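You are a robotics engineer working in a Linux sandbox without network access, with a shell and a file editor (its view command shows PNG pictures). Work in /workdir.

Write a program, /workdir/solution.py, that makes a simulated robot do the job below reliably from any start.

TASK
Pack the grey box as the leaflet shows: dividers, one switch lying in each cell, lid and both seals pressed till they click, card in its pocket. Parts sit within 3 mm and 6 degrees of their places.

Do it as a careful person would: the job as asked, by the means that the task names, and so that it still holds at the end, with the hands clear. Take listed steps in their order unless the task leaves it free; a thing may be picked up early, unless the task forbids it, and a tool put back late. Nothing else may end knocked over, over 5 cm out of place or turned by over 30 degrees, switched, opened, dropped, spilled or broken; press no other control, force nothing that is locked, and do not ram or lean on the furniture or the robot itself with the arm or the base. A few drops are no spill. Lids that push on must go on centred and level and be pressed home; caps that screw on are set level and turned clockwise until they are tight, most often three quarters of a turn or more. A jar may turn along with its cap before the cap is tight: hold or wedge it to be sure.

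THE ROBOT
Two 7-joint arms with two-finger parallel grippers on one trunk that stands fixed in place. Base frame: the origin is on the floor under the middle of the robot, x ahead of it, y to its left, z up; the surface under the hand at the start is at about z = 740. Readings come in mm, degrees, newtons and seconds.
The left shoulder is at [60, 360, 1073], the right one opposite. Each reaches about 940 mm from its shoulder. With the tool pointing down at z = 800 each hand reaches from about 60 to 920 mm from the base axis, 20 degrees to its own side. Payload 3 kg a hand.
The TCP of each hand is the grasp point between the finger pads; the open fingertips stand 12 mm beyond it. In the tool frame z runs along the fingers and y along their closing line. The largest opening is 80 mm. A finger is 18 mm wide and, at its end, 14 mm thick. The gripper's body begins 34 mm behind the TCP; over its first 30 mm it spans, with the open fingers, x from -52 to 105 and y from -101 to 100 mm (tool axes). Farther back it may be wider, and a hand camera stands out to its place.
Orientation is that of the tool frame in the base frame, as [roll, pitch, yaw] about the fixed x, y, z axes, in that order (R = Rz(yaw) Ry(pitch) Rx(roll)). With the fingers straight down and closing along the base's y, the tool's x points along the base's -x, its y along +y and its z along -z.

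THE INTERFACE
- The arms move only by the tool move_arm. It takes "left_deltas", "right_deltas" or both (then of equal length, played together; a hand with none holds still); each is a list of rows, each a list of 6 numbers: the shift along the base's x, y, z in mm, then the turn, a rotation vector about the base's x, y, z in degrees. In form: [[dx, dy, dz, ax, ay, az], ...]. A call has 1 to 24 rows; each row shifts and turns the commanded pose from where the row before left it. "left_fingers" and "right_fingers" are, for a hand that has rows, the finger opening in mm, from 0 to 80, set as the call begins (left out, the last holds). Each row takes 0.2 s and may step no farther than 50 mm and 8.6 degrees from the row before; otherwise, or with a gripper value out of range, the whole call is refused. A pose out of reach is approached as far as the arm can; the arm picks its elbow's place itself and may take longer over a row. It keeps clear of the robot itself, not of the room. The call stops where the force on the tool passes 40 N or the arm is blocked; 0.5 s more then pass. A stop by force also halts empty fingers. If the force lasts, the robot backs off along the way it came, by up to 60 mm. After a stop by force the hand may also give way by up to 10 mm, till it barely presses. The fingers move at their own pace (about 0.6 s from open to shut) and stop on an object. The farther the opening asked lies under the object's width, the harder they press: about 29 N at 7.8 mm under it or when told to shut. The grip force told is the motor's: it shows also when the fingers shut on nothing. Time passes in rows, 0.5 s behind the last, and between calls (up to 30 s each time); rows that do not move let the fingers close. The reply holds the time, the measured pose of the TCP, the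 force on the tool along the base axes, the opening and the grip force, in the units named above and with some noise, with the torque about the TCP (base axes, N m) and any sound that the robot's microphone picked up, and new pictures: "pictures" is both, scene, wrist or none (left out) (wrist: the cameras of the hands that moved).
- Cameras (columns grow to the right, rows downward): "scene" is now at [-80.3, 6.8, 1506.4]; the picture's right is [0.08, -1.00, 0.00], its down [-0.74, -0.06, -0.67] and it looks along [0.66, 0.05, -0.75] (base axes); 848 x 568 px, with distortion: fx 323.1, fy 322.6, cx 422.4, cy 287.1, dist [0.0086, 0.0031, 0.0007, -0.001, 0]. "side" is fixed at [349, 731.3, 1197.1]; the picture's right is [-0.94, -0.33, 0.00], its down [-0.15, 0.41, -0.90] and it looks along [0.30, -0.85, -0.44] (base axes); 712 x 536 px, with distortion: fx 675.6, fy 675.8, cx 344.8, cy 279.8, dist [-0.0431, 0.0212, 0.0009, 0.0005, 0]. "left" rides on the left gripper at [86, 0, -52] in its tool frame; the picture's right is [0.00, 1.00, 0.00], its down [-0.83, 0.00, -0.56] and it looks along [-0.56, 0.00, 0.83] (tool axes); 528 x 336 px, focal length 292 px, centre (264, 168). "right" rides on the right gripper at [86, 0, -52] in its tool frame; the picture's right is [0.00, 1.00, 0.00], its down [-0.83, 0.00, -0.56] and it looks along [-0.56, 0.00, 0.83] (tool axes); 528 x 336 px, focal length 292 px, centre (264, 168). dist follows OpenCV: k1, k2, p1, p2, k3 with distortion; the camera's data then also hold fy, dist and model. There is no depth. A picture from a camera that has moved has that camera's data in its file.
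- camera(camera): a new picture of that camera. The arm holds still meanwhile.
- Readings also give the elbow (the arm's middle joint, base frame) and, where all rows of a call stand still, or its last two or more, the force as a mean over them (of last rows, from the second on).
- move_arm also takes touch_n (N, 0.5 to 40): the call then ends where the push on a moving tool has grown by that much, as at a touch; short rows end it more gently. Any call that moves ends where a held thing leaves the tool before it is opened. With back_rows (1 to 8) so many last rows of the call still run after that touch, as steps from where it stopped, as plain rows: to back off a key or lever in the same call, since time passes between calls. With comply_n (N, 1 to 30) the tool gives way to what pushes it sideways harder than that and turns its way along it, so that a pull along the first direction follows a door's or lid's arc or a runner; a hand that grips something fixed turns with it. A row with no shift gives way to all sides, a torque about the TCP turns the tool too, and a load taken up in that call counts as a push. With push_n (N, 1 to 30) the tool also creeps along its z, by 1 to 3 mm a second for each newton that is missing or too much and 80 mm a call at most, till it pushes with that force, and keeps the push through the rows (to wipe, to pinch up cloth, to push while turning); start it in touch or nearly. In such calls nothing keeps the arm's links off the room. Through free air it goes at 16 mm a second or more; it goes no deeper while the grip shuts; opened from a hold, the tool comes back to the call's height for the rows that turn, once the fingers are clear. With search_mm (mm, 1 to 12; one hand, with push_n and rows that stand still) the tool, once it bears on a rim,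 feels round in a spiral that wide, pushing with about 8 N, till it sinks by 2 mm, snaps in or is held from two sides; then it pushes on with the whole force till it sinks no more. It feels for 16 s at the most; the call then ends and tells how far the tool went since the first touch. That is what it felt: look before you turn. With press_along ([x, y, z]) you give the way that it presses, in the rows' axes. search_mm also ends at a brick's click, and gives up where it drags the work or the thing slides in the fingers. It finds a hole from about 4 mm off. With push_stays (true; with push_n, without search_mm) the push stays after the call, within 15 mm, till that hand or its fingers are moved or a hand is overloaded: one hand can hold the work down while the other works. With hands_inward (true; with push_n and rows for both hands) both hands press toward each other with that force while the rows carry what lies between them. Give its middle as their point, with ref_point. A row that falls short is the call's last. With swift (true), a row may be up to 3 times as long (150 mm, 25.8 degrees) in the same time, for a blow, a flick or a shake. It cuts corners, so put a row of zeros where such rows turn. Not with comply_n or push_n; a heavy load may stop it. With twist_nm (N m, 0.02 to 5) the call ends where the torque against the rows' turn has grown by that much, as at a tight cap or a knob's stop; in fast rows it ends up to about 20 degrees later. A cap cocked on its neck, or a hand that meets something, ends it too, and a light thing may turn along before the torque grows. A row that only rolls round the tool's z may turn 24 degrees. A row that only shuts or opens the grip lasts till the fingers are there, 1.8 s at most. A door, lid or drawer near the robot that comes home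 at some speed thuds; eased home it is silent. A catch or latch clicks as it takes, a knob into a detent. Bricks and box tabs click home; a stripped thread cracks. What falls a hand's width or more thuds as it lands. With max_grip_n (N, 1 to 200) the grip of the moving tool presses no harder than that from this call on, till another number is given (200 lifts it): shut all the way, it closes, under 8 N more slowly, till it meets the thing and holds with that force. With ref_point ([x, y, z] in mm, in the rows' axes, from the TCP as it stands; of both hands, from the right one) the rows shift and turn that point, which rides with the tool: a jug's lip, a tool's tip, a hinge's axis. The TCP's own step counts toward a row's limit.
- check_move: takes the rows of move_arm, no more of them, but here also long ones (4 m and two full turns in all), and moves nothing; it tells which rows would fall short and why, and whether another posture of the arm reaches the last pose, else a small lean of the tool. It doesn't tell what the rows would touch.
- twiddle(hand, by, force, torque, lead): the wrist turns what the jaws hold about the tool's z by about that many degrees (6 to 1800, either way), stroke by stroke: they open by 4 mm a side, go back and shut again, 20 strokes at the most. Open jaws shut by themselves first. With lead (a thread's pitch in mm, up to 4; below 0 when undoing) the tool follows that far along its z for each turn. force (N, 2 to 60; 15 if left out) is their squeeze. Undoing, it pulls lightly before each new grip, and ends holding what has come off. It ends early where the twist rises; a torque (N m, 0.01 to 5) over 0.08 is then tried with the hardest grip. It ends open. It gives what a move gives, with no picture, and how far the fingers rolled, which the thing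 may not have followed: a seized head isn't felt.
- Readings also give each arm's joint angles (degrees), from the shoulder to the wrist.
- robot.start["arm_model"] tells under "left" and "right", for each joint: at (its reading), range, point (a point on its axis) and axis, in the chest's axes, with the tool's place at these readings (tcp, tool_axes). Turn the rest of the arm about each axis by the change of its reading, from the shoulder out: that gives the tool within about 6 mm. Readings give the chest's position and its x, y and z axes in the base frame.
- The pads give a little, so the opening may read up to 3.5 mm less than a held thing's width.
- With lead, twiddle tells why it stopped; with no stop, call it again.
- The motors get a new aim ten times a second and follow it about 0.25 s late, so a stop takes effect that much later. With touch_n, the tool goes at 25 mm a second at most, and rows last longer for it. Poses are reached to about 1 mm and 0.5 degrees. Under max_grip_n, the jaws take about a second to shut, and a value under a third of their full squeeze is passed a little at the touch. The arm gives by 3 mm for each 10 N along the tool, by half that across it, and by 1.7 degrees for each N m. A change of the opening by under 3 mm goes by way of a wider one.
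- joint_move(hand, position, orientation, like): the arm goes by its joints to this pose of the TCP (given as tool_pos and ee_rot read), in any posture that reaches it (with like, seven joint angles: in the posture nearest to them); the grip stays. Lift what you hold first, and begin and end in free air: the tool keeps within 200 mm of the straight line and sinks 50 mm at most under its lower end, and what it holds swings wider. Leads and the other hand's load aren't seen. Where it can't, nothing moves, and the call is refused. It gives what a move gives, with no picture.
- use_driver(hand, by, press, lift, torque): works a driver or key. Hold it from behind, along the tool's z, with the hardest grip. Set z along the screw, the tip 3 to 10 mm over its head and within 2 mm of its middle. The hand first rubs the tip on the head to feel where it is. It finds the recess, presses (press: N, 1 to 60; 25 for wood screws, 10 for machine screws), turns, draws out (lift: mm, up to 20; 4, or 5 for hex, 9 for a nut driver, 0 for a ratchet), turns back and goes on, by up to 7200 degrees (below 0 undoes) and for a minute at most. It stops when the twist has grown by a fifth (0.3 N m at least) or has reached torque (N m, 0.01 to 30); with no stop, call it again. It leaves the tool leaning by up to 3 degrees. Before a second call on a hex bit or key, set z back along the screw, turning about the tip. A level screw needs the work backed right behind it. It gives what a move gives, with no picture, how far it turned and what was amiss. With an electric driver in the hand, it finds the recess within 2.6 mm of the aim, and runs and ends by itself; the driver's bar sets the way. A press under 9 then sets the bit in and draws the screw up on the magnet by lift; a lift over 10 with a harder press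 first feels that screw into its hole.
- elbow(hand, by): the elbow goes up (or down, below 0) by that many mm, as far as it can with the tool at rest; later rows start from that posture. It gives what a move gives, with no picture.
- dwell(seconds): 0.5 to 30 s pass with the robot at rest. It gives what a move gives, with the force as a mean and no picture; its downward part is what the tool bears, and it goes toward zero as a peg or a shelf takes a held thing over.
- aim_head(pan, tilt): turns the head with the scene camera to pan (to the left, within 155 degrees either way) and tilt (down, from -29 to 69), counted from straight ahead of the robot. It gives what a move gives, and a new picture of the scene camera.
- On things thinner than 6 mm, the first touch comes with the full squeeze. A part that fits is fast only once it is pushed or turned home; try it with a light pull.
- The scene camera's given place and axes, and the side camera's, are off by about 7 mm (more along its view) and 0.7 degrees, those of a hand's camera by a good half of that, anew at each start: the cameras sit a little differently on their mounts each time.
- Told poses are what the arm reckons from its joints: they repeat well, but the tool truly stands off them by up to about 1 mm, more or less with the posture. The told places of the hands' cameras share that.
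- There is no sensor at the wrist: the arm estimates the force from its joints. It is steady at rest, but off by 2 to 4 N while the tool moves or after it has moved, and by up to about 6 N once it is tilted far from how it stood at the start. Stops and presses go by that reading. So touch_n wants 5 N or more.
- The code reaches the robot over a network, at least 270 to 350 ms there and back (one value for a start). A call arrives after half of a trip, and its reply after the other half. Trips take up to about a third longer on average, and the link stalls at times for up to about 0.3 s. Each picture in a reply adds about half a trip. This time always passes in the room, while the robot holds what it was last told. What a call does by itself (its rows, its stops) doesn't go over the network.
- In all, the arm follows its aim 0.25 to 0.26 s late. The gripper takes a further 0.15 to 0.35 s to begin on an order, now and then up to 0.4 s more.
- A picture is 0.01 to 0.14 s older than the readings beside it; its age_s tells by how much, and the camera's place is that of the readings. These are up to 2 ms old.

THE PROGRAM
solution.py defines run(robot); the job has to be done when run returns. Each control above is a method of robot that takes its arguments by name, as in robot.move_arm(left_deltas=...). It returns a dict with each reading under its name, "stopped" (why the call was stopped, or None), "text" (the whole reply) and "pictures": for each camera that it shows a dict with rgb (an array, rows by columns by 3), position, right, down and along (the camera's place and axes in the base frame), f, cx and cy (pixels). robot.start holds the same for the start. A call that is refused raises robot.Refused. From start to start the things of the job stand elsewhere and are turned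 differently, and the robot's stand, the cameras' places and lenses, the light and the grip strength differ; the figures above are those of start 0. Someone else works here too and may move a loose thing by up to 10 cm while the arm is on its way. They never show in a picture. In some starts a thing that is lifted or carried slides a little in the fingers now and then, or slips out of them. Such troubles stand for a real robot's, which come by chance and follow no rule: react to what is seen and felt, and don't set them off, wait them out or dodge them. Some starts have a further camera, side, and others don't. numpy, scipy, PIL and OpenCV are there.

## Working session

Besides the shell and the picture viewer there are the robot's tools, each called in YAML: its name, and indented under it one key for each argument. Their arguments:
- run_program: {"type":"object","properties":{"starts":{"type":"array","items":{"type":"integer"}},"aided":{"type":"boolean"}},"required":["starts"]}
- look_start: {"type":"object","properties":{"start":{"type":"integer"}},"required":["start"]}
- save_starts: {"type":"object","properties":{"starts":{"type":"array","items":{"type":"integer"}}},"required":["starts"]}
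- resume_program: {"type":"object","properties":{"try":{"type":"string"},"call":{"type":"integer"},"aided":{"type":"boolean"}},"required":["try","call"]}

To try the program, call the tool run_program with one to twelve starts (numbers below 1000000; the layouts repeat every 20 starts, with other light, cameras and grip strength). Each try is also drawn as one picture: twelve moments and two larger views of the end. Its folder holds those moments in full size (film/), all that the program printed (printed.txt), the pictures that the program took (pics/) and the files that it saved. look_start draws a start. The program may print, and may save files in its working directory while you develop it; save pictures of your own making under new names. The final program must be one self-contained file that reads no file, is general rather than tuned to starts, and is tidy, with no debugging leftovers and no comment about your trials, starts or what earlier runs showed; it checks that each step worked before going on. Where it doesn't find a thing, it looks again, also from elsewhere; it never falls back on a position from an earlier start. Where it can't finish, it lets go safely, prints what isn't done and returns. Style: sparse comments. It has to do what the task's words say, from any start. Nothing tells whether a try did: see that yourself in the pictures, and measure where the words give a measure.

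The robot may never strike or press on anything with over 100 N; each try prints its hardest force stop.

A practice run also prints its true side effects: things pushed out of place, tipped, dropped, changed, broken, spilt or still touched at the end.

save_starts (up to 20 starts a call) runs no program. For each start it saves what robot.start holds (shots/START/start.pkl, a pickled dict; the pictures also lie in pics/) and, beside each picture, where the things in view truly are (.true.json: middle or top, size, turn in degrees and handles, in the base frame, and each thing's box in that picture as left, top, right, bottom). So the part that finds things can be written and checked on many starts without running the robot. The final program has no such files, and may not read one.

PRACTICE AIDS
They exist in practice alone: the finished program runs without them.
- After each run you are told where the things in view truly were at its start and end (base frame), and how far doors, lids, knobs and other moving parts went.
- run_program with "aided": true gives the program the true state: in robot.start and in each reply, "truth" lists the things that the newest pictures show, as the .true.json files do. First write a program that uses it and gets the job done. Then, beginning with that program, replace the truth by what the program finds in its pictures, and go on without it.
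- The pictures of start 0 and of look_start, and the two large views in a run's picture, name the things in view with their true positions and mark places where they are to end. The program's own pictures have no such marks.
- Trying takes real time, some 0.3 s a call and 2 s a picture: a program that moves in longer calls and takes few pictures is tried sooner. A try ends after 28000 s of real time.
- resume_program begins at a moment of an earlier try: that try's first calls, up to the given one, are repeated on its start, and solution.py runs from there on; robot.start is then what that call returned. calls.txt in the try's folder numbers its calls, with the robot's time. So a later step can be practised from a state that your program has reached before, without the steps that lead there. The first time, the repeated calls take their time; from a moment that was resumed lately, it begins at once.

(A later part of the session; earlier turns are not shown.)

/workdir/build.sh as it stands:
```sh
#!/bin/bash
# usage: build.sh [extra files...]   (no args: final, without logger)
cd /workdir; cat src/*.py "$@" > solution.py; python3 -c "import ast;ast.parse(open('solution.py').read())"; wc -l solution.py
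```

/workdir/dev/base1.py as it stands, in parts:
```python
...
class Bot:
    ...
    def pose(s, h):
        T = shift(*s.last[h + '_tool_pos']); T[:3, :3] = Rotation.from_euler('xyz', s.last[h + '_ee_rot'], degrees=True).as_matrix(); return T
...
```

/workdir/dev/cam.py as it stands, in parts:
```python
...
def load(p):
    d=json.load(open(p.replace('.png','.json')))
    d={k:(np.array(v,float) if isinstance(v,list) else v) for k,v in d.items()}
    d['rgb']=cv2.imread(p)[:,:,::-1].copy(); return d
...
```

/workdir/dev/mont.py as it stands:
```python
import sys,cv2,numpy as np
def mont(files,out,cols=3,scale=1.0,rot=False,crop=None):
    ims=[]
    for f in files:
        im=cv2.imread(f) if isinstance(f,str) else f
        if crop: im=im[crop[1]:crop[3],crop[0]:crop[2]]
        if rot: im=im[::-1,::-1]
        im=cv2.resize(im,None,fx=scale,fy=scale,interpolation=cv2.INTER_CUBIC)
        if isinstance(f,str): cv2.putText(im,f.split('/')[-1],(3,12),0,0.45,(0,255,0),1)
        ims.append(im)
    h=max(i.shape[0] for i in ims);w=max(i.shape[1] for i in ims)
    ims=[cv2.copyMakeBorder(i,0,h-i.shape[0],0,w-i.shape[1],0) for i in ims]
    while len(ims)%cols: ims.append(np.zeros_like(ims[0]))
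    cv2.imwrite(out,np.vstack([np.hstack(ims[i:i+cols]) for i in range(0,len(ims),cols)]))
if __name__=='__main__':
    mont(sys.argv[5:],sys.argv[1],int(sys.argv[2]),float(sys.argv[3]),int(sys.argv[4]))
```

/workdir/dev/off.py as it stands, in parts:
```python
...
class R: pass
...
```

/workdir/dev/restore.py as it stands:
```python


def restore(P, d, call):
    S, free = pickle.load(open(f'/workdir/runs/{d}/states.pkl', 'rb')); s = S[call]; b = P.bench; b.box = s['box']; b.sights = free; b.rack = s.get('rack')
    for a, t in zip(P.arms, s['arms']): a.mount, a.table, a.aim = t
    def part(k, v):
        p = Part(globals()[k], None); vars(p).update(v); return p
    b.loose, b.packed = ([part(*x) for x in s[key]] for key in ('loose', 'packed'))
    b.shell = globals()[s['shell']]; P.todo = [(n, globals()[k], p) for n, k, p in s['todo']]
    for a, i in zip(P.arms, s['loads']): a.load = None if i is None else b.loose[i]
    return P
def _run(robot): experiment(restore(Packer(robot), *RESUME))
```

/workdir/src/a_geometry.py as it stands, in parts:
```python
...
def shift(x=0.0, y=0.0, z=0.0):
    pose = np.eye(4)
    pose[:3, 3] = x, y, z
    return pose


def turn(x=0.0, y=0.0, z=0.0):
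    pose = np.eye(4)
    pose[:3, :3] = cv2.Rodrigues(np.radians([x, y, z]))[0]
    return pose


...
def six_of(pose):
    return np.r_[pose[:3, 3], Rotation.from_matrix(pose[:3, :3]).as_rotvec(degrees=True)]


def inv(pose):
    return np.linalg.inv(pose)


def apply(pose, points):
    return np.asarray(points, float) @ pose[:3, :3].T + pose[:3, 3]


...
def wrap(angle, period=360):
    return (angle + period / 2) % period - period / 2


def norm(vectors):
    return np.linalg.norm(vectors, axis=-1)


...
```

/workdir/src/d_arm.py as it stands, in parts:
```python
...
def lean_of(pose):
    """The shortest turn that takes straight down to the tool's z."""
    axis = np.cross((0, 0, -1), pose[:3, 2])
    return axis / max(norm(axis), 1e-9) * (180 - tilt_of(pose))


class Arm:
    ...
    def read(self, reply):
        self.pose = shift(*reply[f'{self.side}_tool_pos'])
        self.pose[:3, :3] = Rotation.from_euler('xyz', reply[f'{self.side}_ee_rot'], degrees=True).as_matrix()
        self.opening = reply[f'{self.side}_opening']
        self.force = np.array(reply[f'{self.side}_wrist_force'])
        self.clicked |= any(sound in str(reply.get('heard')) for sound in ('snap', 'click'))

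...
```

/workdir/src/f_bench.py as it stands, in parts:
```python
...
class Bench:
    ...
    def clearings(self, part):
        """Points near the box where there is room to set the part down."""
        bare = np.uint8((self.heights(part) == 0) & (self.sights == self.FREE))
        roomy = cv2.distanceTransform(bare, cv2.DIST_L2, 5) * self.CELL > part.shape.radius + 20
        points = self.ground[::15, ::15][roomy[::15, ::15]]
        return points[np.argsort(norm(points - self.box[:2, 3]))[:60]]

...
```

View /workdir/pics/a.png

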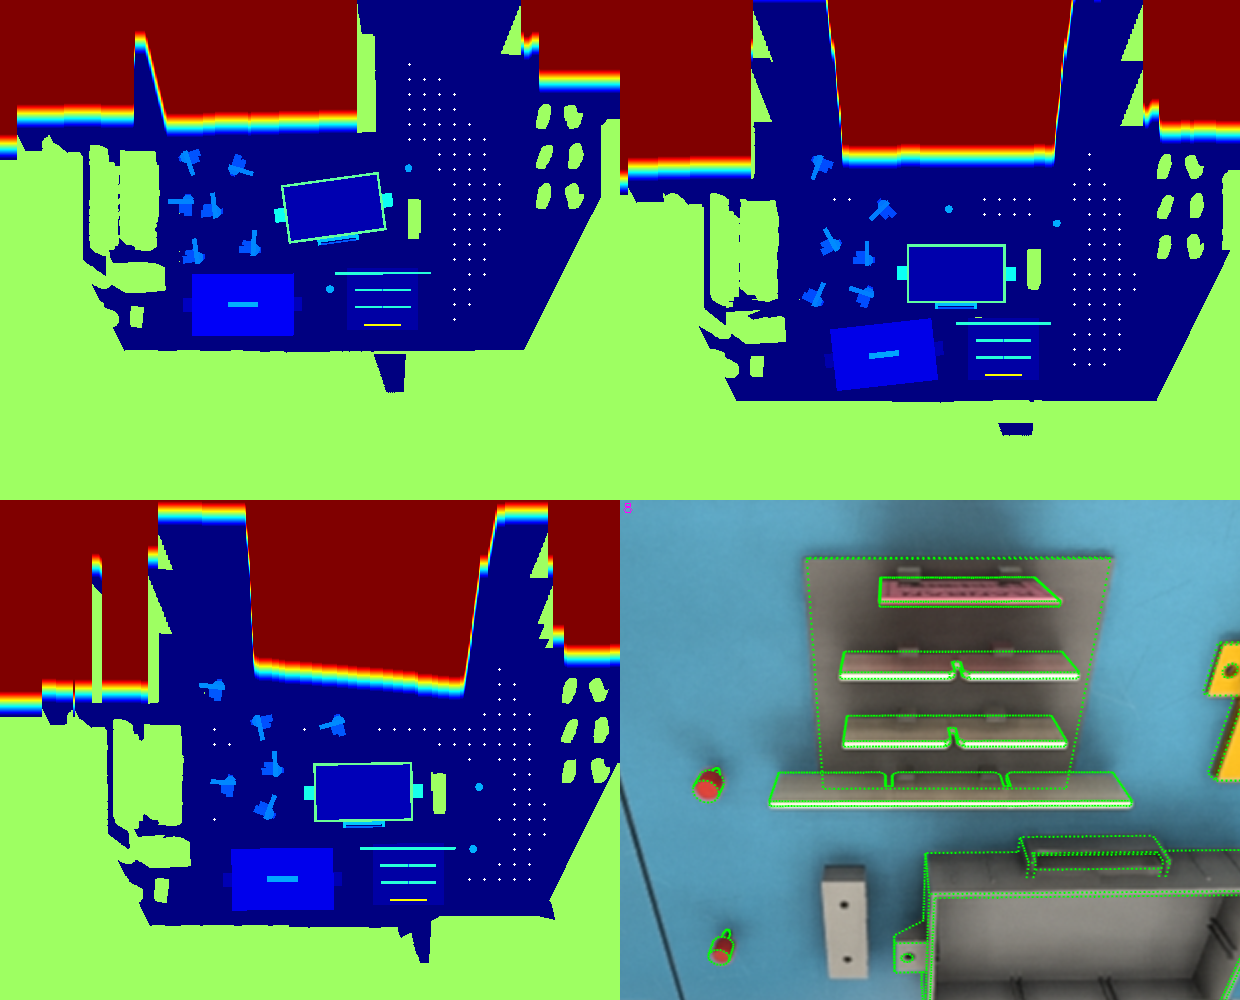

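```bash
cd /workdir/dev && sed -i 's/part.shape.radius + 20/part.shape.radius + 10/' ../src/f_bench.py && cat > score.py <<'EOF'
# score.py runprefix : end state (aided runs), moved things and slides from the logged truth
from off import *
def P(t): return shift(*t['centre'])@turn(z=t['yaw'])
for p in sorted(glob.glob(f'/workdir/runs/{sys.argv[1]}*')):
    LOG=pickle.load(open(p+'/log.pkl','rb'))[0]; T=[o.get('truth') for n,k,o in LOG]; print('==',p.split('/')[-1],len(LOG),'calls')
    N=open(p+'/notes.txt').read().split('\n'); print('  done',sum('DONE' in n for n in N),'clicks',sum('DONE' in n and 'True' in n for n in N),'detours',sum('PLAN' in n and 'False' in n for n in N))
    for tr in T[::-1]:
        sw=[t for t in tr or [] if 'finished' in t['name']]; bx=[t for t in tr or [] if 'grey' in t['name']]
        if len(sw)==6 and bx:
            B=P(bx[0])@shift(y=6); e=np.array([six_of(inv(B)@P(t))[[0,1,5]].tolist()+[t['tilt']] for t in sw]); e[:,0]=wrap(e[:,0],64.33); e[:,1]-=np.sign(e[:,1])*28.25
            print('  switches x',e[:,0].round(1),'y',e[:,1].round(1),'yaw',e[:,2].round(),'tilt',e[:,3].max()); break
    for side in ('left','right'):
        last=None
        for i,(n,k,o) in enumerate(LOG):
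            if not o.get('truth') or f'{side}_opening' not in o: continue
            if o[f'{side}_grip_force']>10 and o[f'{side}_opening']>0.3:
                r=R(); r.start=o; a=Arm(r,side); t=min(o['truth'],key=lambda t:norm(t['centre']-a.pose[:3,3])); rel=np.r_[apply(inv(a.pose),t['centre']),t.get('tilt',0)-norm(lean_of(a.pose))]
                if last is not None and last[0]==t['name'] and (norm((rel-last[1])[:3])>1.9 or abs(rel[3]-last[1][3])>2.5): print('  slide',i,t['name'],(rel-last[1]).round(1),'z',round(a.pose[2,3]-740),[x for x in k if 'deltas' not in x])
                last=(t['name'],rel)
            else: last=None
EOF
python3 score.py 022; cd ..; ./build.sh dev/logger.py
```

```text
== 022_start0 245 calls
  done 13 clicks 3 detours 0
  switches x [ 0.2 -0.9 -0.2  0.6  0.9  0.5] y [ 0.1  0.3  0.1  1.  -0.1 -1.1] yaw [1. 1. 0. 0. 0. 0.] tilt 0.0
  slide 113 finished switch [ 0.8 -0.3  0.6  4.1] z 88 ['pictures']
  slide 129 finished switch [-0.1  0.4  0.5 -2.7] z 88 ['pictures']
  slide 24 short divider [-0.7 -2.   0.9  0. ] z 92 ['pictures']
  slide 42 short divider [ 0.6 -2.1 -0.3 -0.3] z 92 ['pictures']
  slide 96 finished switch [-1.3  1.   1.2 -0.7] z 88 ['pictures']
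== 022_start4 16 calls
  done 0 clicks 0 detours 0
  switches x [ -4.6   2.7 -22.3  13.1  22.4   6.7] y [105.2   4.6  -9.4  31.9 182.  102.8] yaw [ -80.   67.  176.   92.  172. -166.] tilt 0.0
== 022_start8 78 calls
  done 1 clicks 0 detours 0
  switches x [-22.7   0.3 -15.7   9.    3.  -20.3] y [-10.8  36.8 180.8  11.8 -14.8  91.8] yaw [  66.  119. -110.   91.  161. -136.] tilt 0.0
  slide 27 short divider [-0.4  0.2 -2.3  3.5] z 64 ['touch_n']
  slide 28 short divider [-1.2 -0.1 -6.4 16.1] z 43 ['touch_n']
1145 solution.py
```

run_program:
  starts: [1,2,3,4,5,6,7,8]
  aided: true

```text
start 1: the program ran to its end; ended at 592 s after 292 calls; force stops 0; side effects: none; picture: runs/023_start1/film.png
truly, at the start (base frame, mm): grey returnable box middle [640.0, -78.0, 760.0], turned -87.0 degrees; short divider middle [469.0, -148.0, 759.0], turned -90.0 degrees; short divider middle [435.0, -148.0, 759.0], turned -90.0 degrees; long divider middle [503.0, -148.0, 759.0], turned -90.0 degrees; finished switch middle [572.0, 214.0, 751.0], turned -14.0 degrees; finished switch middle [569.0, 117.0, 751.0], turned -1.0 degrees; finished switch middle [784.0, 256.0, 751.0], turned -28.0 degrees; finished switch middle [653.0, 142.0, 751.0], turned -9.0 degrees; finished switch middle [679.0, 241.0, 751.0], turned 110.0 degrees; finished switch middle [739.0, 159.0, 751.0], turned -117.0 degrees; pink kanban card middle [400.0, -148.0, 768.0], turned -90.0 degrees; yellow box lid middle [444.0, 130.0, 753.0], turned -84.0 degrees; red push seal middle [619.0, -270.0, 752.0], turned -5.0 degrees; red push seal middle [529.0, -92.0, 752.0], turned -40.0 degrees; white glide track middle [638.0, 323.0, 759.0], turned -90.0 degrees; grey pipe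 rail middle [636.0, 400.0, 760.0], turned 0.0 degrees
truly, at the end (base frame, mm): grey returnable box middle [637.0, -81.0, 760.0], turned -87.0 degrees; short divider middle [642.0, -48.0, 760.0], turned -177.0 degrees; short divider middle [645.0, -112.0, 760.0], turned -177.0 degrees; long divider middle [643.0, -80.0, 760.0], turned -87.0 degrees; finished switch middle [668.0, -15.0, 755.0], turned -87.0 degrees; finished switch middle [677.0, -142.0, 755.0], turned -86.0 degrees; finished switch middle [618.0, -83.0, 755.0], turned -84.0 degrees; finished switch middle [620.0, -145.0, 755.0], turned -86.0 degrees; finished switch middle [672.0, -78.0, 755.0], turned -85.0 degrees; finished switch middle [613.0, -16.0, 755.0], turned -86.0 degrees; pink kanban card middle [578.0, -85.0, 769.0], turned -87.0 degrees; yellow box lid middle [643.0, -80.0, 786.0], turned -87.0 degrees; red push seal middle [650.0, -190.0, 778.0], turned -31.0 degrees; red push seal middle [637.0, 29.0, 778.0], turned -50.0 degrees; black pipe saddle middle [410.0, 466.0, 762.0], turned -99.0 degrees; green sign middle [406.0, 560.0, 766.0], turned -90.0 degrees
truly, parts that move: second cover tip slides from 0 (shut) to 4 (open) mm: 0 at the start, 0 to 0 on the way, 0 at the end
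126 a part slipped out of the fingers; 191 a switch is not where it was
cpu 36 s, calls 293

start 2: the program ran to its end; ended at 528 s after 256 calls; force stops 0; side effects: none; picture: runs/023_start2/film.png
truly, at the start (base frame, mm): grey returnable box middle [568.0, -97.0, 760.0], turned -90.0 degrees; short divider middle [419.0, -198.0, 759.0], turned -90.0 degrees; short divider middle [385.0, -198.0, 759.0], turned -90.0 degrees; long divider middle [453.0, -198.0, 759.0], turned -90.0 degrees; finished switch middle [503.0, 138.0, 751.0], turned -170.0 degrees; finished switch middle [683.0, -104.0, 751.0], turned -100.0 degrees; finished switch middle [590.0, 189.0, 751.0], turned 12.0 degrees; finished switch middle [588.0, 114.0, 751.0], turned -18.0 degrees; finished switch middle [688.0, 152.0, 751.0], turned -39.0 degrees; finished switch middle [683.0, 27.0, 751.0], turned -4.0 degrees; pink kanban card middle [350.0, -198.0, 768.0], turned -90.0 degrees; yellow box lid middle [386.0, 32.0, 753.0], turned -88.0 degrees; red push seal middle [695.0, -50.0, 752.0], turned -55.0 degrees; red push seal middle [681.0, -343.0, 752.0], turned -98.0 degrees; white glide track middle [588.0, 273.0, 759.0], turned -90.0 degrees; grey pipe rail middle [586.0, 350.0, 760.0], turned 0.0 degrees
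truly, at the end (base frame, mm): grey returnable box middle [569.0, -98.0, 760.0], turned -90.0 degrees; short divider middle [575.0, -66.0, 760.0], turned -180.0 degrees; short divider middle [575.0, -129.0, 760.0], turned 180.0 degrees; long divider middle [574.0, -97.0, 760.0], turned -90.0 degrees; finished switch middle [547.0, -33.0, 755.0], turned -89.0 degrees; finished switch middle [605.0, -161.0, 755.0], turned -86.0 degrees; finished switch middle [548.0, -161.0, 755.0], turned -90.0 degrees; finished switch middle [604.0, -98.0, 755.0], turned -89.0 degrees; finished switch middle [547.0, -99.0, 755.0], turned -89.0 degrees; finished switch middle [604.0, -33.0, 755.0], turned -90.0 degrees; pink kanban card middle [511.0, -98.0, 769.0], turned -90.0 degrees; yellow box lid middle [575.0, -98.0, 788.0], turned -90.0 degrees; red push seal middle [575.0, 13.0, 779.0], turned -70.0 degrees; red push seal middle [575.0, -208.0, 779.0], turned -132.0 degrees; green sign middle [356.0, 510.0, 766.0], turned -90.0 degrees; short blue post middle [432.0, 422.0, 775.0], turned -90.0 degrees
truly, parts that move: second cover tip slides from 0 (shut) to 4 (open) mm: 0 at the start, 0 to 0 on the way, 0 at the end; fourth cover tip slides from 0 (shut) to 4 (open) mm: 0 at the start, 0 to 0 on the way, 0 at the end

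cpu 33 s, calls 257

start 3: the program ran to its end; ended at 619 s after 297 calls; force stops 0; side effects: none; picture: runs/023_start3/film.png
truly, at the start (base frame, mm): grey returnable box middle [600.0, -94.0, 760.0], turned -88.0 degrees; short divider middle [469.0, -198.0, 759.0], turned -90.0 degrees; short divider middle [435.0, -198.0, 759.0], turned -90.0 degrees; long divider middle [503.0, -198.0, 759.0], turned -90.0 degrees; finished switch middle [562.0, 192.0, 751.0], turned -172.0 degrees; finished switch middle [731.0, -98.0, 751.0], turned 129.0 degrees; finished switch middle [640.0, 192.0, 751.0], turned 48.0 degrees; finished switch middle [628.0, 100.0, 751.0], turned -41.0 degrees; finished switch middle [713.0, 200.0, 751.0], turned 2.0 degrees; finished switch middle [720.0, 68.0, 751.0], turned -11.0 degrees; pink kanban card middle [400.0, -198.0, 768.0], turned -90.0 degrees; yellow box lid middle [445.0, 96.0, 753.0], turned -88.0 degrees; red push seal middle [742.0, -220.0, 752.0], turned -177.0 degrees; red push seal middle [666.0, -322.0, 752.0], turned -85.0 degrees; small yellow bin middle [488.0, 278.0, 761.0], turned 3.0 degrees; white glide track middle [638.0, 273.0, 759.0], turned -90.0 degrees
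truly, at the end (base frame, mm): grey returnable box middle [596.0, -96.0, 760.0], turned -89.0 degrees; short divider middle [602.0, -63.0, 760.0], turned -179.0 degrees; short divider middle [603.0, -127.0, 760.0], turned -179.0 degrees; long divider middle [602.0, -95.0, 760.0], turned -89.0 degrees; finished switch middle [631.0, -32.0, 755.0], turned -88.0 degrees; finished switch middle [633.0, -159.0, 755.0], turned -88.0 degrees; finished switch middle [575.0, -32.0, 755.0], turned -88.0 degrees; finished switch middle [577.0, -160.0, 755.0], turned -87.0 degrees; finished switch middle [576.0, -97.0, 755.0], turned -89.0 degrees; finished switch middle [632.0, -95.0, 755.0], turned -87.0 degrees; pink kanban card middle [537.0, -97.0, 769.0], turned -89.0 degrees; yellow box lid middle [602.0, -95.0, 786.0], turned -89.0 degrees; red push seal middle [600.0, 15.0, 778.0], turned 169.0 degrees; red push seal middle [604.0, -205.0, 778.0], turned -99.0 degrees; green sign middle [406.0, 510.0, 766.0], turned -90.0 degrees; black pipe saddle middle [410.0, 416.0, 762.0], turned -99.0 degrees
truly, parts that move: second cover tip slides from 0 (shut) to 4 (open) mm: 0 at the start, 0 to 0 on the way, 0 at the end; first cover tip slides from 0 (shut) to 4 (open) mm: 0 at the start, 0 to 0 on the way, 0 at the end
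138 a part slipped out of the fingers; 192 a switch is not where it was
cpu 36 s, calls 298

start 4: the program ran to its end; ended at 637 s after 307 calls; force stops 0; side effects: none; picture: runs/023_start4/film.png
truly, at the start (base frame, mm): grey returnable box middle [509.0, -107.0, 760.0], turned -89.0 degrees; short divider middle [369.0, -198.0, 759.0], turned -90.0 degrees; short divider middle [335.0, -198.0, 759.0], turned -90.0 degrees; long divider middle [403.0, -198.0, 759.0], turned -90.0 degrees; finished switch middle [645.0, 93.0, 751.0], turned -169.0 degrees; finished switch middle [488.0, 83.0, 751.0], turned -22.0 degrees; finished switch middle [529.0, 173.0, 751.0], turned 87.0 degrees; finished switch middle [572.0, 74.0, 751.0], turned 3.0 degrees; finished switch middle [720.0, 196.0, 751.0], turned 83.0 degrees; finished switch middle [645.0, -47.0, 751.0], turned 105.0 degrees; pink kanban card middle [300.0, -198.0, 768.0], turned -90.0 degrees; yellow box lid middle [341.0, 54.0, 753.0], turned -90.0 degrees; red push seal middle [400.0, -327.0, 752.0], turned 22.0 degrees; red push seal middle [525.0, -339.0, 752.0], turned 35.0 degrees; second cover tip middle [540.0, -514.0, 758.0], slid to 0.0 (shut 0.0, open 4.0); fourth cover tip middle [620.0, -514.0, 758.0], slid to 0.0 (shut 0.0, open 4.0)
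truly, at the end (base frame, mm): grey returnable box middle [504.0, -108.0, 760.0], turned -89.0 degrees; short divider middle [510.0, -76.0, 760.0], turned -179.0 degrees; short divider middle [511.0, -140.0, 760.0], turned -179.0 degrees; long divider middle [510.0, -108.0, 760.0], turned -89.0 degrees; finished switch middle [484.0, -110.0, 755.0], turned -89.0 degrees; finished switch middle [540.0, -107.0, 755.0], turned -89.0 degrees; finished switch middle [483.0, -44.0, 755.0], turned -89.0 degrees; finished switch middle [541.0, -43.0, 755.0], turned -88.0 degrees; finished switch middle [484.0, -175.0, 755.0], turned -86.0 degrees; finished switch middle [542.0, -172.0, 755.0], turned -87.0 degrees; pink kanban card middle [444.0, -109.0, 769.0], turned -88.0 degrees; yellow box lid middle [510.0, -108.0, 786.0], turned -89.0 degrees; red push seal middle [508.0, 2.0, 778.0], turned 9.0 degrees; red push seal middle [512.0, -218.0, 778.0], turned -58.0 degrees; second cover tip middle [540.0, -514.0, 758.0], slid to 0.0 (shut 0.0, open 4.0); first cover tip middle [540.0, -578.0, 758.0], slid to 0.0 (shut 0.0, open 4.0)
truly, parts that move: second cover tip slides from 0 (shut) to 4 (open) mm: 0 at the start, 0 to 0 on the way, 0 at the end; fourth cover tip slides from 0 (shut) to 4 (open) mm: 0 at the start, 0 to 0 on the way, 0 at the end; first cover tip slides from 0 (shut) to 4 (open) mm: 0 at the start, 0 to 0 on the way, 0 at the end
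151 a part slipped out of the fingers; 154 a switch is not where it was; 211 a switch does not go in
cpu 36 s, calls 308

start 5: the program ran to its end; ended at 691 s after 332 calls; force stops 0; side effects: none; picture: runs/023_start5/film.png
truly, at the start (base frame, mm): grey returnable box middle [664.0, 45.0, 760.0], turned -87.0 degrees; short divider middle [519.0, -48.0, 759.0], turned -90.0 degrees; short divider middle [485.0, -48.0, 759.0], turned -90.0 degrees; long divider middle [553.0, -48.0, 759.0], turned -90.0 degrees; finished switch middle [622.0, 294.0, 751.0], turned -8.0 degrees; finished switch middle [651.0, 216.0, 751.0], turned 5.0 degrees; finished switch middle [662.0, 356.0, 751.0], turned -177.0 degrees; finished switch middle [803.0, 343.0, 751.0], turned 156.0 degrees; finished switch middle [745.0, 231.0, 751.0], turned 111.0 degrees; finished switch middle [804.0, -74.0, 751.0], turned 36.0 degrees; pink kanban card middle [450.0, -48.0, 768.0], turned -90.0 degrees; yellow box lid middle [495.0, 209.0, 753.0], turned -93.0 degrees; red push seal middle [638.0, -169.0, 752.0], turned -135.0 degrees; red push seal middle [747.0, -114.0, 752.0], turned -158.0 degrees; white glide track middle [688.0, 423.0, 759.0], turned -90.0 degrees; second cover tip middle [690.0, -364.0, 758.0], slid to 0.0 (shut 0.0, open 4.0)
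truly, at the end (base frame, mm): grey returnable box middle [664.0, 44.0, 760.0], turned -87.0 degrees; short divider middle [669.0, 76.0, 760.0], turned 3.0 degrees; short divider middle [672.0, 12.0, 760.0], turned -177.0 degrees; long divider middle [670.0, 44.0, 760.0], turned -87.0 degrees; finished switch middle [699.0, 46.0, 755.0], turned -86.0 degrees; finished switch middle [695.0, 110.0, 755.0], turned -87.0 degrees; finished switch middle [646.0, -21.0, 755.0], turned -86.0 degrees; finished switch middle [701.0, -19.0, 755.0], turned -87.0 degrees; finished switch middle [639.0, 106.0, 755.0], turned -88.0 degrees; finished switch middle [644.0, 42.0, 755.0], turned -85.0 degrees; pink kanban card middle [602.0, 41.0, 769.0], turned -87.0 degrees; yellow box lid middle [670.0, 44.0, 788.0], turned -87.0 degrees; red push seal middle [676.0, -66.0, 779.0], turned -162.0 degrees; red push seal middle [665.0, 154.0, 779.0], turned -141.0 degrees; black pipe saddle middle [460.0, 498.0, 762.0], turned -79.0 degrees; steel pipe clip middle [460.0, 428.0, 753.0], turned -97.0 degrees
truly, parts that move: second cover tip slides from 0 (shut) to 4 (open) mm: 0 at the start, 0 to 0 on the way, 0 at the end; fourth cover tip slides from 0 (shut) to 4 (open) mm: 0 at the start, 0 to 0 on the way, 0 at the end
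84 a long divider does not go in
cpu 34 s, calls 333

start 6: the program ran to its end; ended at 468 s after 217 calls; force stops 0; side effects: none; picture: runs/023_start6/film.png
truly, at the start (base frame, mm): grey returnable box middle [609.0, -51.0, 760.0], turned -92.0 degrees; short divider middle [469.0, -148.0, 759.0], turned -90.0 degrees; short divider middle [435.0, -148.0, 759.0], turned -90.0 degrees; long divider middle [503.0, -148.0, 759.0], turned -90.0 degrees; finished switch middle [571.0, 188.0, 751.0], turned 1.0 degrees; finished switch middle [562.0, 118.0, 751.0], turned -7.0 degrees; finished switch middle [658.0, 124.0, 751.0], turned 85.0 degrees; finished switch middle [823.0, 245.0, 751.0], turned -174.0 degrees; finished switch middle [669.0, 243.0, 751.0], turned 101.0 degrees; finished switch middle [725.0, 31.0, 751.0], turned 86.0 degrees; pink kanban card middle [400.0, -148.0, 768.0], turned -90.0 degrees; yellow box lid middle [455.0, 99.0, 753.0], turned -89.0 degrees; red push seal middle [468.0, -53.0, 752.0], turned 36.0 degrees; red push seal middle [589.0, -294.0, 752.0], turned 140.0 degrees; second cover tip middle [640.0, -464.0, 758.0], slid to 0.0 (shut 0.0, open 4.0); black switch cover middle [654.0, -466.0, 748.0], turned -9.0 degrees
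truly, at the end (base frame, mm): grey returnable box middle [606.0, -51.0, 760.0], turned -92.0 degrees; short divider middle [611.0, -83.0, 760.0], turned 178.0 degrees; short divider middle [613.0, -19.0, 760.0], turned 178.0 degrees; long divider middle [611.0, -51.0, 760.0], turned -92.0 degrees; finished switch middle [644.0, 11.0, 755.0], turned -91.0 degrees; finished switch middle [587.0, 13.0, 755.0], turned -92.0 degrees; finished switch middle [584.0, -51.0, 755.0], turned -91.0 degrees; finished switch middle [583.0, -115.0, 755.0], turned -90.0 degrees; finished switch middle [641.0, -52.0, 755.0], turned -91.0 degrees; finished switch middle [639.0, -117.0, 755.0], turned -91.0 degrees; pink kanban card middle [400.0, -148.0, 768.0], turned -90.0 degrees; yellow box lid middle [481.0, -19.0, 767.0], turned -92.0 degrees; red push seal middle [461.0, -60.0, 747.0], turned -97.0 degrees; red push seal middle [589.0, -294.0, 752.0], turned 140.0 degrees; second cover tip middle [640.0, -464.0, 758.0], slid to 0.0 (shut 0.0, open 4.0); first cover tip middle [640.0, -528.0, 758.0], slid to 0.0 (shut 0.0, open 4.0)
truly, parts that move: second cover tip slides from 0 (shut) to 4 (open) mm: 0 at the start, 0 to 0 on the way, 0 at the end; first cover tip slides from 0 (shut) to 4 (open) mm: 0 at the start, 0 to 0 on the way, 0 at the end
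Traceback (most recent call last):
  File "solution.py", line 1138, in run
    _run(Logged(robot))
    ~~~~^^^^^^^^^^^^^^^
  File "solution.py", line 1094, in run
    Packer(robot).work()
    ~~~~~~~~~~~~~~~~~~^^
  File "solution.py", line 942, in work
    self.advance()
    ~~~~~~~~~~~~^^
  File "solution.py", line 956, in advance
    raise Trouble(f'no {kind.name} was found')
<run_path>.Trouble: no lid was found

170 the fingers missed a switch; 212 a part slipped out of the fingers; 213 no lid was found; 214 no lid was found; 215 no lid was found; 216 no lid was found; 217 no lid was found
cpu 31 s, calls 218

start 7: the program ran to its end; ended at 525 s after 249 calls; force stops 0; side effects: none; picture: runs/023_start7/film.png
truly, at the start (base frame, mm): grey returnable box middle [564.0, -46.0, 760.0], turned -90.0 degrees; short divider middle [419.0, -148.0, 759.0], turned -90.0 degrees; short divider middle [385.0, -148.0, 759.0], turned -90.0 degrees; long divider middle [453.0, -148.0, 759.0], turned -90.0 degrees; finished switch middle [516.0, 237.0, 751.0], turned 79.0 degrees; finished switch middle [512.0, 147.0, 751.0], turned -7.0 degrees; finished switch middle [597.0, 122.0, 751.0], turned -3.0 degrees; finished switch middle [679.0, 91.0, 751.0], turned -119.0 degrees; finished switch middle [681.0, 215.0, 751.0], turned 92.0 degrees; finished switch middle [650.0, -225.0, 751.0], turned -144.0 degrees; pink kanban card middle [350.0, -148.0, 768.0], turned -90.0 degrees; yellow box lid middle [386.0, 127.0, 753.0], turned -86.0 degrees; red push seal middle [496.0, -242.0, 752.0], turned -112.0 degrees; red push seal middle [499.0, -212.0, 752.0], turned -99.0 degrees; second cover tip middle [590.0, -464.0, 758.0], slid to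 0.0 (shut 0.0, open 4.0); black switch cover middle [604.0, -466.0, 748.0], turned -9.0 degrees
truly, at the end (base frame, mm): grey returnable box middle [563.0, -45.0, 760.0], turned -90.0 degrees; short divider middle [569.0, -13.0, 760.0], turned 180.0 degrees; short divider middle [569.0, -77.0, 760.0], turned 180.0 degrees; long divider middle [568.0, -45.0, 760.0], turned -90.0 degrees; finished switch middle [542.0, -110.0, 755.0], turned -90.0 degrees; finished switch middle [598.0, 19.0, 755.0], turned -88.0 degrees; finished switch middle [597.0, -47.0, 755.0], turned -89.0 degrees; finished switch middle [541.0, 19.0, 755.0], turned -89.0 degrees; finished switch middle [543.0, -46.0, 755.0], turned -89.0 degrees; finished switch middle [597.0, -111.0, 755.0], turned -88.0 degrees; pink kanban card middle [502.0, -45.0, 769.0], turned -90.0 degrees; yellow box lid middle [568.0, -45.0, 788.0], turned -90.0 degrees; red push seal middle [568.0, -155.0, 779.0], turned 159.0 degrees; red push seal middle [568.0, 65.0, 779.0], turned -100.0 degrees; long cream post middle [432.0, 410.0, 787.0], turned -90.0 degrees; short blue post middle [432.0, 472.0, 775.0], turned -90.0 degrees
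truly, parts that move: second cover tip slides from 0 (shut) to 4 (open) mm: 0 at the start, 0 to 0 on the way, 0 at the end

cpu 30 s, calls 250

start 8: the program ran to its end; ended at 552 s after 267 calls; force stops 0; side effects: none; picture: runs/023_start8/film.png
truly, at the start (base frame, mm): grey returnable box middle [546.0, -53.0, 760.0], turned -90.0 degrees; short divider middle [419.0, -148.0, 759.0], turned -90.0 degrees; short divider middle [385.0, -148.0, 759.0], turned -90.0 degrees; long divider middle [453.0, -148.0, 759.0], turned -90.0 degrees; finished switch middle [514.0, 227.0, 751.0], turned -24.0 degrees; finished switch middle [618.0, 204.0, 751.0], turned 29.0 degrees; finished switch middle [762.0, 220.0, 751.0], turned 160.0 degrees; finished switch middle [593.0, 131.0, 751.0], turned 1.0 degrees; finished switch middle [510.0, 137.0, 751.0], turned 71.0 degrees; finished switch middle [673.0, 96.0, 751.0], turned 134.0 degrees; pink kanban card middle [350.0, -148.0, 768.0], turned -90.0 degrees; yellow box lid middle [391.0, 91.0, 753.0], turned -84.0 degrees; red push seal middle [680.0, -38.0, 752.0], turned -139.0 degrees; red push seal middle [653.0, -254.0, 752.0], turned 122.0 degrees; white glide track middle [588.0, 323.0, 759.0], turned -90.0 degrees; second cover tip middle [590.0, -464.0, 758.0], slid to 0.0 (shut 0.0, open 4.0)
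truly, at the end (base frame, mm): grey returnable box middle [544.0, -55.0, 760.0], turned -90.0 degrees; short divider middle [549.0, -87.0, 760.0], turned 180.0 degrees; short divider middle [550.0, -23.0, 760.0], turned 180.0 degrees; long divider middle [549.0, -55.0, 760.0], turned -90.0 degrees; finished switch middle [579.0, -54.0, 755.0], turned -90.0 degrees; finished switch middle [522.0, -119.0, 755.0], turned -90.0 degrees; finished switch middle [523.0, 9.0, 755.0], turned -90.0 degrees; finished switch middle [580.0, 10.0, 755.0], turned -90.0 degrees; finished switch middle [523.0, -56.0, 755.0], turned -88.0 degrees; finished switch middle [579.0, -122.0, 755.0], turned -89.0 degrees; pink kanban card middle [483.0, -55.0, 769.0], turned -90.0 degrees; yellow box lid middle [549.0, -55.0, 786.0], turned -90.0 degrees; red push seal middle [549.0, -165.0, 778.0], turned 144.0 degrees; red push seal middle [550.0, 55.0, 778.0], turned 121.0 degrees; long cream post middle [432.0, 410.0, 787.0], turned -90.0 degrees; short blue post middle [432.0, 472.0, 775.0], turned -90.0 degrees
truly, parts that move: second cover tip slides from 0 (shut) to 4 (open) mm: 0 at the start, 0 to 0 on the way, 0 at the end

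cpu 31 s, calls 268
```

```bash
cd /workdir/dev; python3 score.py 023 | cut -c1-130; grep -h -B1 'slipped' ../runs/023*/notes.txt | grep '!!' | cut -c1-250
```

```text
== 023_start1 293 calls
  done 13 clicks 3 detours 3
  switches x [ 0.  -1.3  1.  -1.3 -1.2 -1.8] y [0.2 2.5 3.2 1.9 0.9 1.7] yaw [0. 1. 3. 1. 2. 1.] tilt 0.0
  slide 149 finished switch [-0.2  0.3  0.6  4.4] z 88 ['pictures']
  slide 164 finished switch [ 0.1 -0.5  1.6  3. ] z 45 []
  slide 165 finished switch [-2.2  0.2  6.4 16.6] z 88 ['pictures']
  slide 166 finished switch [ -0.2   0.2   0.6 -38.4] z 74 ['touch_n']
  slide 181 finished switch [-0.9  0.6  2.  -0.4] z 88 ['pictures']
== 023_start2 257 calls
  done 13 clicks 1 detours 1
  switches x [-0.7 -1.3 -1.3  0.   1.  -0.7] y [0.2 1.8 1.2 0.8 0.2 0.8] yaw [1. 4. 0. 1. 1. 0.] tilt 0.0
== 023_start3 298 calls
  done 13 clicks 3 detours 3
  switches x [ 1.  -0.7 -0.  -0.7  0.7 -0.4] y [1.9 1.6 2.4 2.1 2.2 1.8] yaw [ 1.  1.  1.  2. -0.  2.] tilt 0.0
  slide 108 finished switch [-0.6  0.7  0.2  4.3] z 88 ['pictures']
  slide 182 finished switch [-0.3 -0.2  0.1 -2.7] z 87 ['pictures']
  slide 201 finished switch [ 0.3  1.1 -0.1  2.6] z 88 ['pictures']
== 023_start4 308 calls
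  done 13 clicks 3 detours 1
  switches x [ 1.7 -0.4 -0.  -0.   2.3  0.3] y [2.2 1.8 2.4 3.9 1.1 2.6] yaw [-0. -0. -0.  1.  3.  2.] tilt 0.0
  slide 163 finished switch [ 0.1 -0.5 -0.2  2.6] z 89 ['pictures']
  slide 192 finished switch [ 0.7 -0.4  0.6 -3.4] z 88 ['pictures']
  slide 212 finished switch [-1.1  0.   1.2  4.9] z 86 ['pictures']
  slide 213 finished switch [-0.1  0.2 -0.1 -2.8] z 49 ['touch_n']
  slide 23 short divider [ 0.1 -0.9  2.5  4. ] z 52 []
  slide 30 short divider [ 0.5 -0.2 -0.1 -2.7] z 82 ['touch_n']
== 023_start5 333 calls
  done 13 clicks 1 detours 3
  switches x [-0.2  0.  -0.4  0.5  1.1  1. ] y [ 0.8  0.2  0.9 -0.6  0.5  2.2] yaw [ 1.  0.  1.  0. -1.  2.] tilt 0.0
  slide 64 long divider [-0.5 -0.  -0.7  2.6] z 64 ['touch_n']
  slide 65 long divider [-0.5  0.4 -1.9  6.2] z 53 ['touch_n']
  slide 68 long divider [ 0.  -0.3  0.4 -5.4] z 82 ['touch_n']
  slide 74 long divider [ 0.1  0.3 -1.1 -4.2] z 83 ['touch_n']
  slide 77 long divider [-0.2 -0.  -0.8  3.6] z 53 ['touch_n']
  slide 80 long divider [-0.   0.5  0.5 -4.2] z 82 ['touch_n']
  slide 83 long divider [-0.2  0.5 -1.4  3.3] z 55 ['touch_n']
  slide 86 long divider [ 0.1 -0.   0.5 -4.3] z 60 ['touch_n']
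  slide 89 long divider [-0.5 -0.2  0.6 -2.6] z 36 ['push_n', 'press_along']
  slide 161 finished switch [-0.1 -0.4  1.1  2.9] z 87 ['pictures']
  slide 208 finished switch [-3.4  0.2  7.1 21. ] z 44 []
  slide 209 finished switch [ 0.2 -0.3  0.  -4.7] z 88 ['pictures']
  slide 219 finished switch [  0.8  -0.8   0.4 -28.8] z 75 ['touch_n']
== 023_start6 218 calls
  done 9 clicks 0 detours 2
  switches x [ 1.   1.   0.8  0.4 -0.2  0.5] y [1.6 1.  0.3 1.5 0.8 1. ] yaw [1. 0. 1. 2. 1. 1.] tilt 0.0
  slide 79 finished switch [ 0.3 -0.2 -0.8 -3.8] z 88 ['pictures']
  slide 139 finished switch [ 0.1  0.8 -0.6  2.8] z 87 ['pictures']
== 023_start7 250 calls
  done 13 clicks 1 detours 0
  switches x [0.7 0.3 2.  0.3 1.  1.7] y [ 1.2  0.8 -0.2  0.2  2.2 -0.2] yaw [0. 2. 1. 1. 1. 2.] tilt 0.0
  slide 95 finished switch [ 1.1 -0.6  0.1 -3. ] z 87 ['pictures']
  slide 97 finished switch [ 0.  -1.1  1.6  3.1] z 45 ['touch_n']
  slide 168 finished switch [-0.5  0.3  1.7  5.6] z 88 ['pictures']
  slide 169 finished switch [ 0.3 -0.1 -0.4 -3.3] z 73 ['touch_n']
== 023_start8 268 calls
  done 13 clicks 3 detours 2
  switches x [-1.  -0.3  0.3 -0.7  1.   2.7] y [0.8 0.2 1.2 1.8 1.2 0.8] yaw [0. 0. 0. 0. 2. 1.] tilt 0.0
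  slide 155 finished switch [ 0.1 -0.6 -0.8 -3.9] z 88 ['pictures']
  slide 257 pink kanban card [-0.4  1.7 -0.6 -2.9] z 76 []
126    !! stopped in row 10 (left hand): the held thing left the tool; the commanded pose is now the measured one 
138    !! stopped in row 8 (right hand): the held thing left the tool; the commanded pose is now the measured one 
151    !! stopped in row 16 (left hand): the held thing left the tool; the commanded pose is now the measured one 
```

```bash
cd /workdir/dev
cat > n.sh <<'EOF'
#!/bin/bash
awk -v a=$2 -v b=$3 '$1>=a && $1<=b' /workdir/runs/$1/notes.txt | grep -v 'hand): touch\| box [01]\.' | sed 's/  */ /g; s/; the commanded.*//' | cut -c1-140
EOF
chmod +x n.sh; ./n.sh 023_start1 117 127; echo; ./n.sh 023_start1 156 170; echo; ./n.sh 023_start3 128 139; echo; ./n.sh 023_start4 141 156; echo; ./n.sh 023_start5 200 221; echo;  ./n.sh 023_start6 203 212
```

```text
118 PLAN switch False 24.15 left [653.2 141.35 -8.77] [610. 190. -60.] hold 23.50 -90.00 10.00
120 track switch 0.89 172 [ 0.21 0.52 0.62 -0.09 0.04 0.27]
124 grip 22.60 [ 1.6 -1.8 1.6]
126 !! stopped in row 10 (left hand): the held thing left the tool
126 TROUBLE a part slipped out of the fingers

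157 track switch 0.90 130 [ 0.61 0.63 -0.37 0.04 0.15 0.35]
157 DONE switch False [-0.54 0.78 -0.51 -0.14 0.05 0.29]
157 PLAN switch True 2.08 left [550. 190. -60.] [-64.33 -28.25 0. ] hold 7.40 0.00 0.00
159 track switch 0.90 171 [ 0.35 -0.42 -0.06 -0.03 0.11 -0.69]
163 grip 7.10 [ 1.6 0. -0.3]
165 held switch 0.41 153 [ 0.9 0.3 -0.03 -0.03 -0.18 -0.11] 7.10
165 wide 0.75 153 [ 1.34 0.23 3.44 0.24 -23.7 -0.07]
168 gap 0.85
169 held switch 0.76 154 [ 0.09 0.03 -0.15 0.16 -0.04 0.06] 7.10
169 wide 0.77 154 [ 0.3 0. -0.41 0.18 -0.27 0.07]
169 in [-1.09 0.66 0.71 0.1 -0.37 -0.17]

130 PLAN switch True 4.02 right [ 400. -320. 150.] [64.33 28.25 0. ] hold 7.40 0.00 0.00
132 track switch 0.91 171 [-0.46 -0.57 -0.05 0.13 -0.09 0.19]
136 grip 7.50 [0.4 0.4 1.4]
138 !! stopped in row 8 (right hand): the held thing left the tool
138 TROUBLE a part slipped out of the fingers
139 track switch 0.05 187 [ 3.45 2.95 0.07 0. 0. -0.3 ]
139 found switch 0.88 [ 351.03 -290.2 740.12 -0. -0.05 152.48]
139 found switch 0.93 [552.36 44.61 740.71 0.02 -0.04 -40.17]
139 PLAN switch False 91.47 left [ 351.03 -290.2 152.48] [400. -80. 180.] hold 7.40 0.00 0.00

143 track switch 0.70 158 [ 0.22 0.08 0.22 -0. 0.04 0.09]
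143 DONE switch False [-0.01 1.48 0.16 -0.04 0. 0.24]
143 PLAN switch True 5.41 left [528.35 172.19 87.2 ] [-64.33 -28.25 0. ] hold 7.40 0.00 0.00
145 track switch 0.90 171 [ 0.69 0.24 0.06 -0.01 -0.1 -0.11]
149 grip 7.00 [1.1 1.1 0.7]
151 !! stopped in row 16 (left hand): the held thing left the tool
151 TROUBLE a part slipped out of the fingers
152 track switch 0.11 160 [-3.29 2.66 -0.05 -0.01 -0.01 -0.16]
152 found switch 0.94 [504.13 103.98 740.49 -0.24 -0.13 22.56]
152 PLAN switch True 1.92 left [504.13 103.98 22.56] [-64.33 -28.25 0. ] hold 7.40 0.00 0.00
154 track switch 0.03 171 [-0.77 0.81 -0.01 0. -0. -0.08]
154 TROUBLE a switch is not where it was
155 track switch 0.00 186 [-0.37 -0.17 -0. 0. -0. 0.04]
155 found switch 0.89 [553.56 25.06 740.35 -0. 0.01 14.51]
155 PLAN switch True 4.86 left [553.56 25.06 14.51] [-64.33 -28.25 0. ] hold 7.40 0.00 10.00

201 track switch 0.79 162 [ 0.64 0.09 -0.43 0.1 -0.02 -0.31]
201 DONE switch False [-0.15 0.34 0.14 0.02 0.1 -0.29]
201 PLAN switch True 2.22 left [ 700. 250. -150.] [-64.33 -28.25 0. ] hold 7.40 0.00 0.00
203 track switch 0.90 171 [ 0.4 -0.3 -0.02 0.11 0.03 -0.78]
207 grip 7.20 [1.8 0.8 1.3]
209 held switch 0.40 150 [-0.71 -0.35 0.14 -0.02 -0.6 0.03] 6.90
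209 wide 0.43 148 [-0.79 -0.18 -0.47 -0.01 -5.57 -0.03]
211 feel True [ 0.15 0.12 0.52 0.03 0.19 -0.14] [ 1.8 -0.3 0.8]
211 gap 15.52
213 held switch 0.39 150 [-0.09 -0.02 0.08 -0.07 -0.59 0.06] 6.90
213 wide 0.51 150 [ 3.25 0.35 2.71 -0.07 -12.15 0.26]
216 feel True [ 0.26 -0.37 14.03 0.04 0.12 -0. ] [2.9 1.9 0.1]
216 gap 14.03
218 held switch 0.42 151 [-0.29 0.37 -0.04 -0.09 -0.44 0.03] 6.90
218 wide 0.80 151 [ 1.67 0.32 3.27 0.05 -17.57 0.23]
221 gap 0.26

204 track switch 0.84 164 [ 0.84 0.38 -0.31 -0.02 0.07 1.03]
204 DONE switch False [-0.12 1.32 0.28 -0.07 -0.02 1.37]
204 PLAN lid True 2.01 left [454.08 99.05 91.12] [ 0. 0. 180.] hold 9.80 180.00 0.00
206 track lid 0.98 273 [ 0.49 -0.9 0.68 -0.08 -0.11 0.24]
210 grip 9.50 [-0.6 0.2 1.1]
212 TROUBLE a part slipped out of the fingers
```

```bash
cd /workdir/dev && for s in 1 2 5 7 8; do sed -n '/PLAN lid/,/DONE lid/p' ../runs/023_start$s/notes.txt | grep 'feel\|press\|heard\| in \[' | sed 's/  */ /g' | cut -c1-120; echo; done; grep -h 'PLAN.*False' ../runs/023*/notes.txt | sed 's/  */ /g' | cut -c1-110
```

```text
221 feel True [ 0.29 0.27 2.59 -0.16 -0.06 -0.07] [ 0.1 0.6 -0.5]
222 !! {'heard': 'snap'}
222 press [643.3 -81.1 796.6] [-8.5 -4.2 23.2] None
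223 in [ 0.19 -0.54 -0.62 -0.07 0.14 -0.03]

195 feel True [ 0.32 0.51 2.78 0.2 -0.13 0.17] [ 0.4 -0.2 1.6]
196 press [574.3 -96.7 796.6] [-6. -2.9 24. ] None
197 in [-0.35 -0.54 0.46 -0.25 0.12 0.01]
199 !! {'heard': 'snap'}

270 feel True [ 0.59 -0.3 6.47 0.25 0.48 -0.17] [1.4 0.2 0.2]
271 press [668.1 44.1 797.2] [-8. 4.4 24. ] None
272 in [-0.72 0.16 0.49 -0.12 -0.12 0.16]
273 !! {'heard': 'snap'}

188 feel True [ 0.37 0.18 6.61 0.22 0.41 -0.09] [1.9 1.4 0.1]
189 press [570.7 -45.8 800.4] [-3.6 9.3 23.8] None
190 in [-0.26 -0.21 3.96 1.29 -0.61 -0.22]

207 feel True [ 0.62 -0.53 3.37 -0.01 -0.01 0.1 ] [ 0.9 1.5 -0.5]
208 !! {'heard': 'snap'}
208 press [549.4 -55. 796.4] [-5.6 4.6 21.9] None
209 in [ 0.37 -0.56 0.06 0.02 -0.04 -0.03]

104 PLAN switch False 13.24 left [ 739.7 159.4 -116.9] [550. 190. -60.] hold 23.50 90.00 0.00
118 PLAN switch False 24.15 left [653.2 141.35 -8.77] [610. 190. -60.] hold 23.50 -90.00 10.00
128 PLAN switch False 8.66 left [679.19 241.06 110.14] [580. 130. 0.] hold 23.50 -90.00 0.00
103 PLAN switch False 8.13 right [ 683.4 -103.73 -99.62] [ 370. -320. 0.] hold 23.50 90.00 0.00
87 PLAN switch False 22.43 left [639. 192.21 48.48] [550. 130. -60.] hold 23.50 -90.00 10.00
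116 PLAN switch False 12.38 right [731.51 -98.05 130.14] [ 400. -320. 150.] hold 23.50 -90.00 0.00
139 PLAN switch False 91.47 left [ 351.03 -290.2 152.48] [400. -80. 180.] hold 7.40 0.00 0.00
171 PLAN switch False 11.43 left [720.26 195.38 83.87] [550. 130. 30.] hold 23.50 -90.00 10.00
126 PLAN switch False 9.31 left [804.25 342.45 155.8 ] [ 730. 310. -150.] hold 7.40 180.00 0.00
139 PLAN switch False 6.08 left [744.83 231.38 110.57] [ 700. 250. -150.] hold 23.50 90.00 0.00
169 PLAN switch False 14.12 right [803.96 -72.19 36.2 ] [ 460. -170. 180.] hold 7.40 0.00 20.00
87 PLAN switch False 14.62 left [ 823.23 243.61 -173.39] [ 550. 250. -120.] hold 7.40 0.00 30.00
118 PLAN switch False 10.10 left [725.02 31.35 87.02] [610. 160. -30.] hold 23.50 -90.00 0.00
103 PLAN switch False 9.43 left [509.31 137.24 70.09] [580. 130. 30.] hold 23.50 -90.00 0.00
116 PLAN switch False 7.97 left [761.63 218.81 160.16] [ 490. 250. -150.] hold 7.40 180.00 0.00
```

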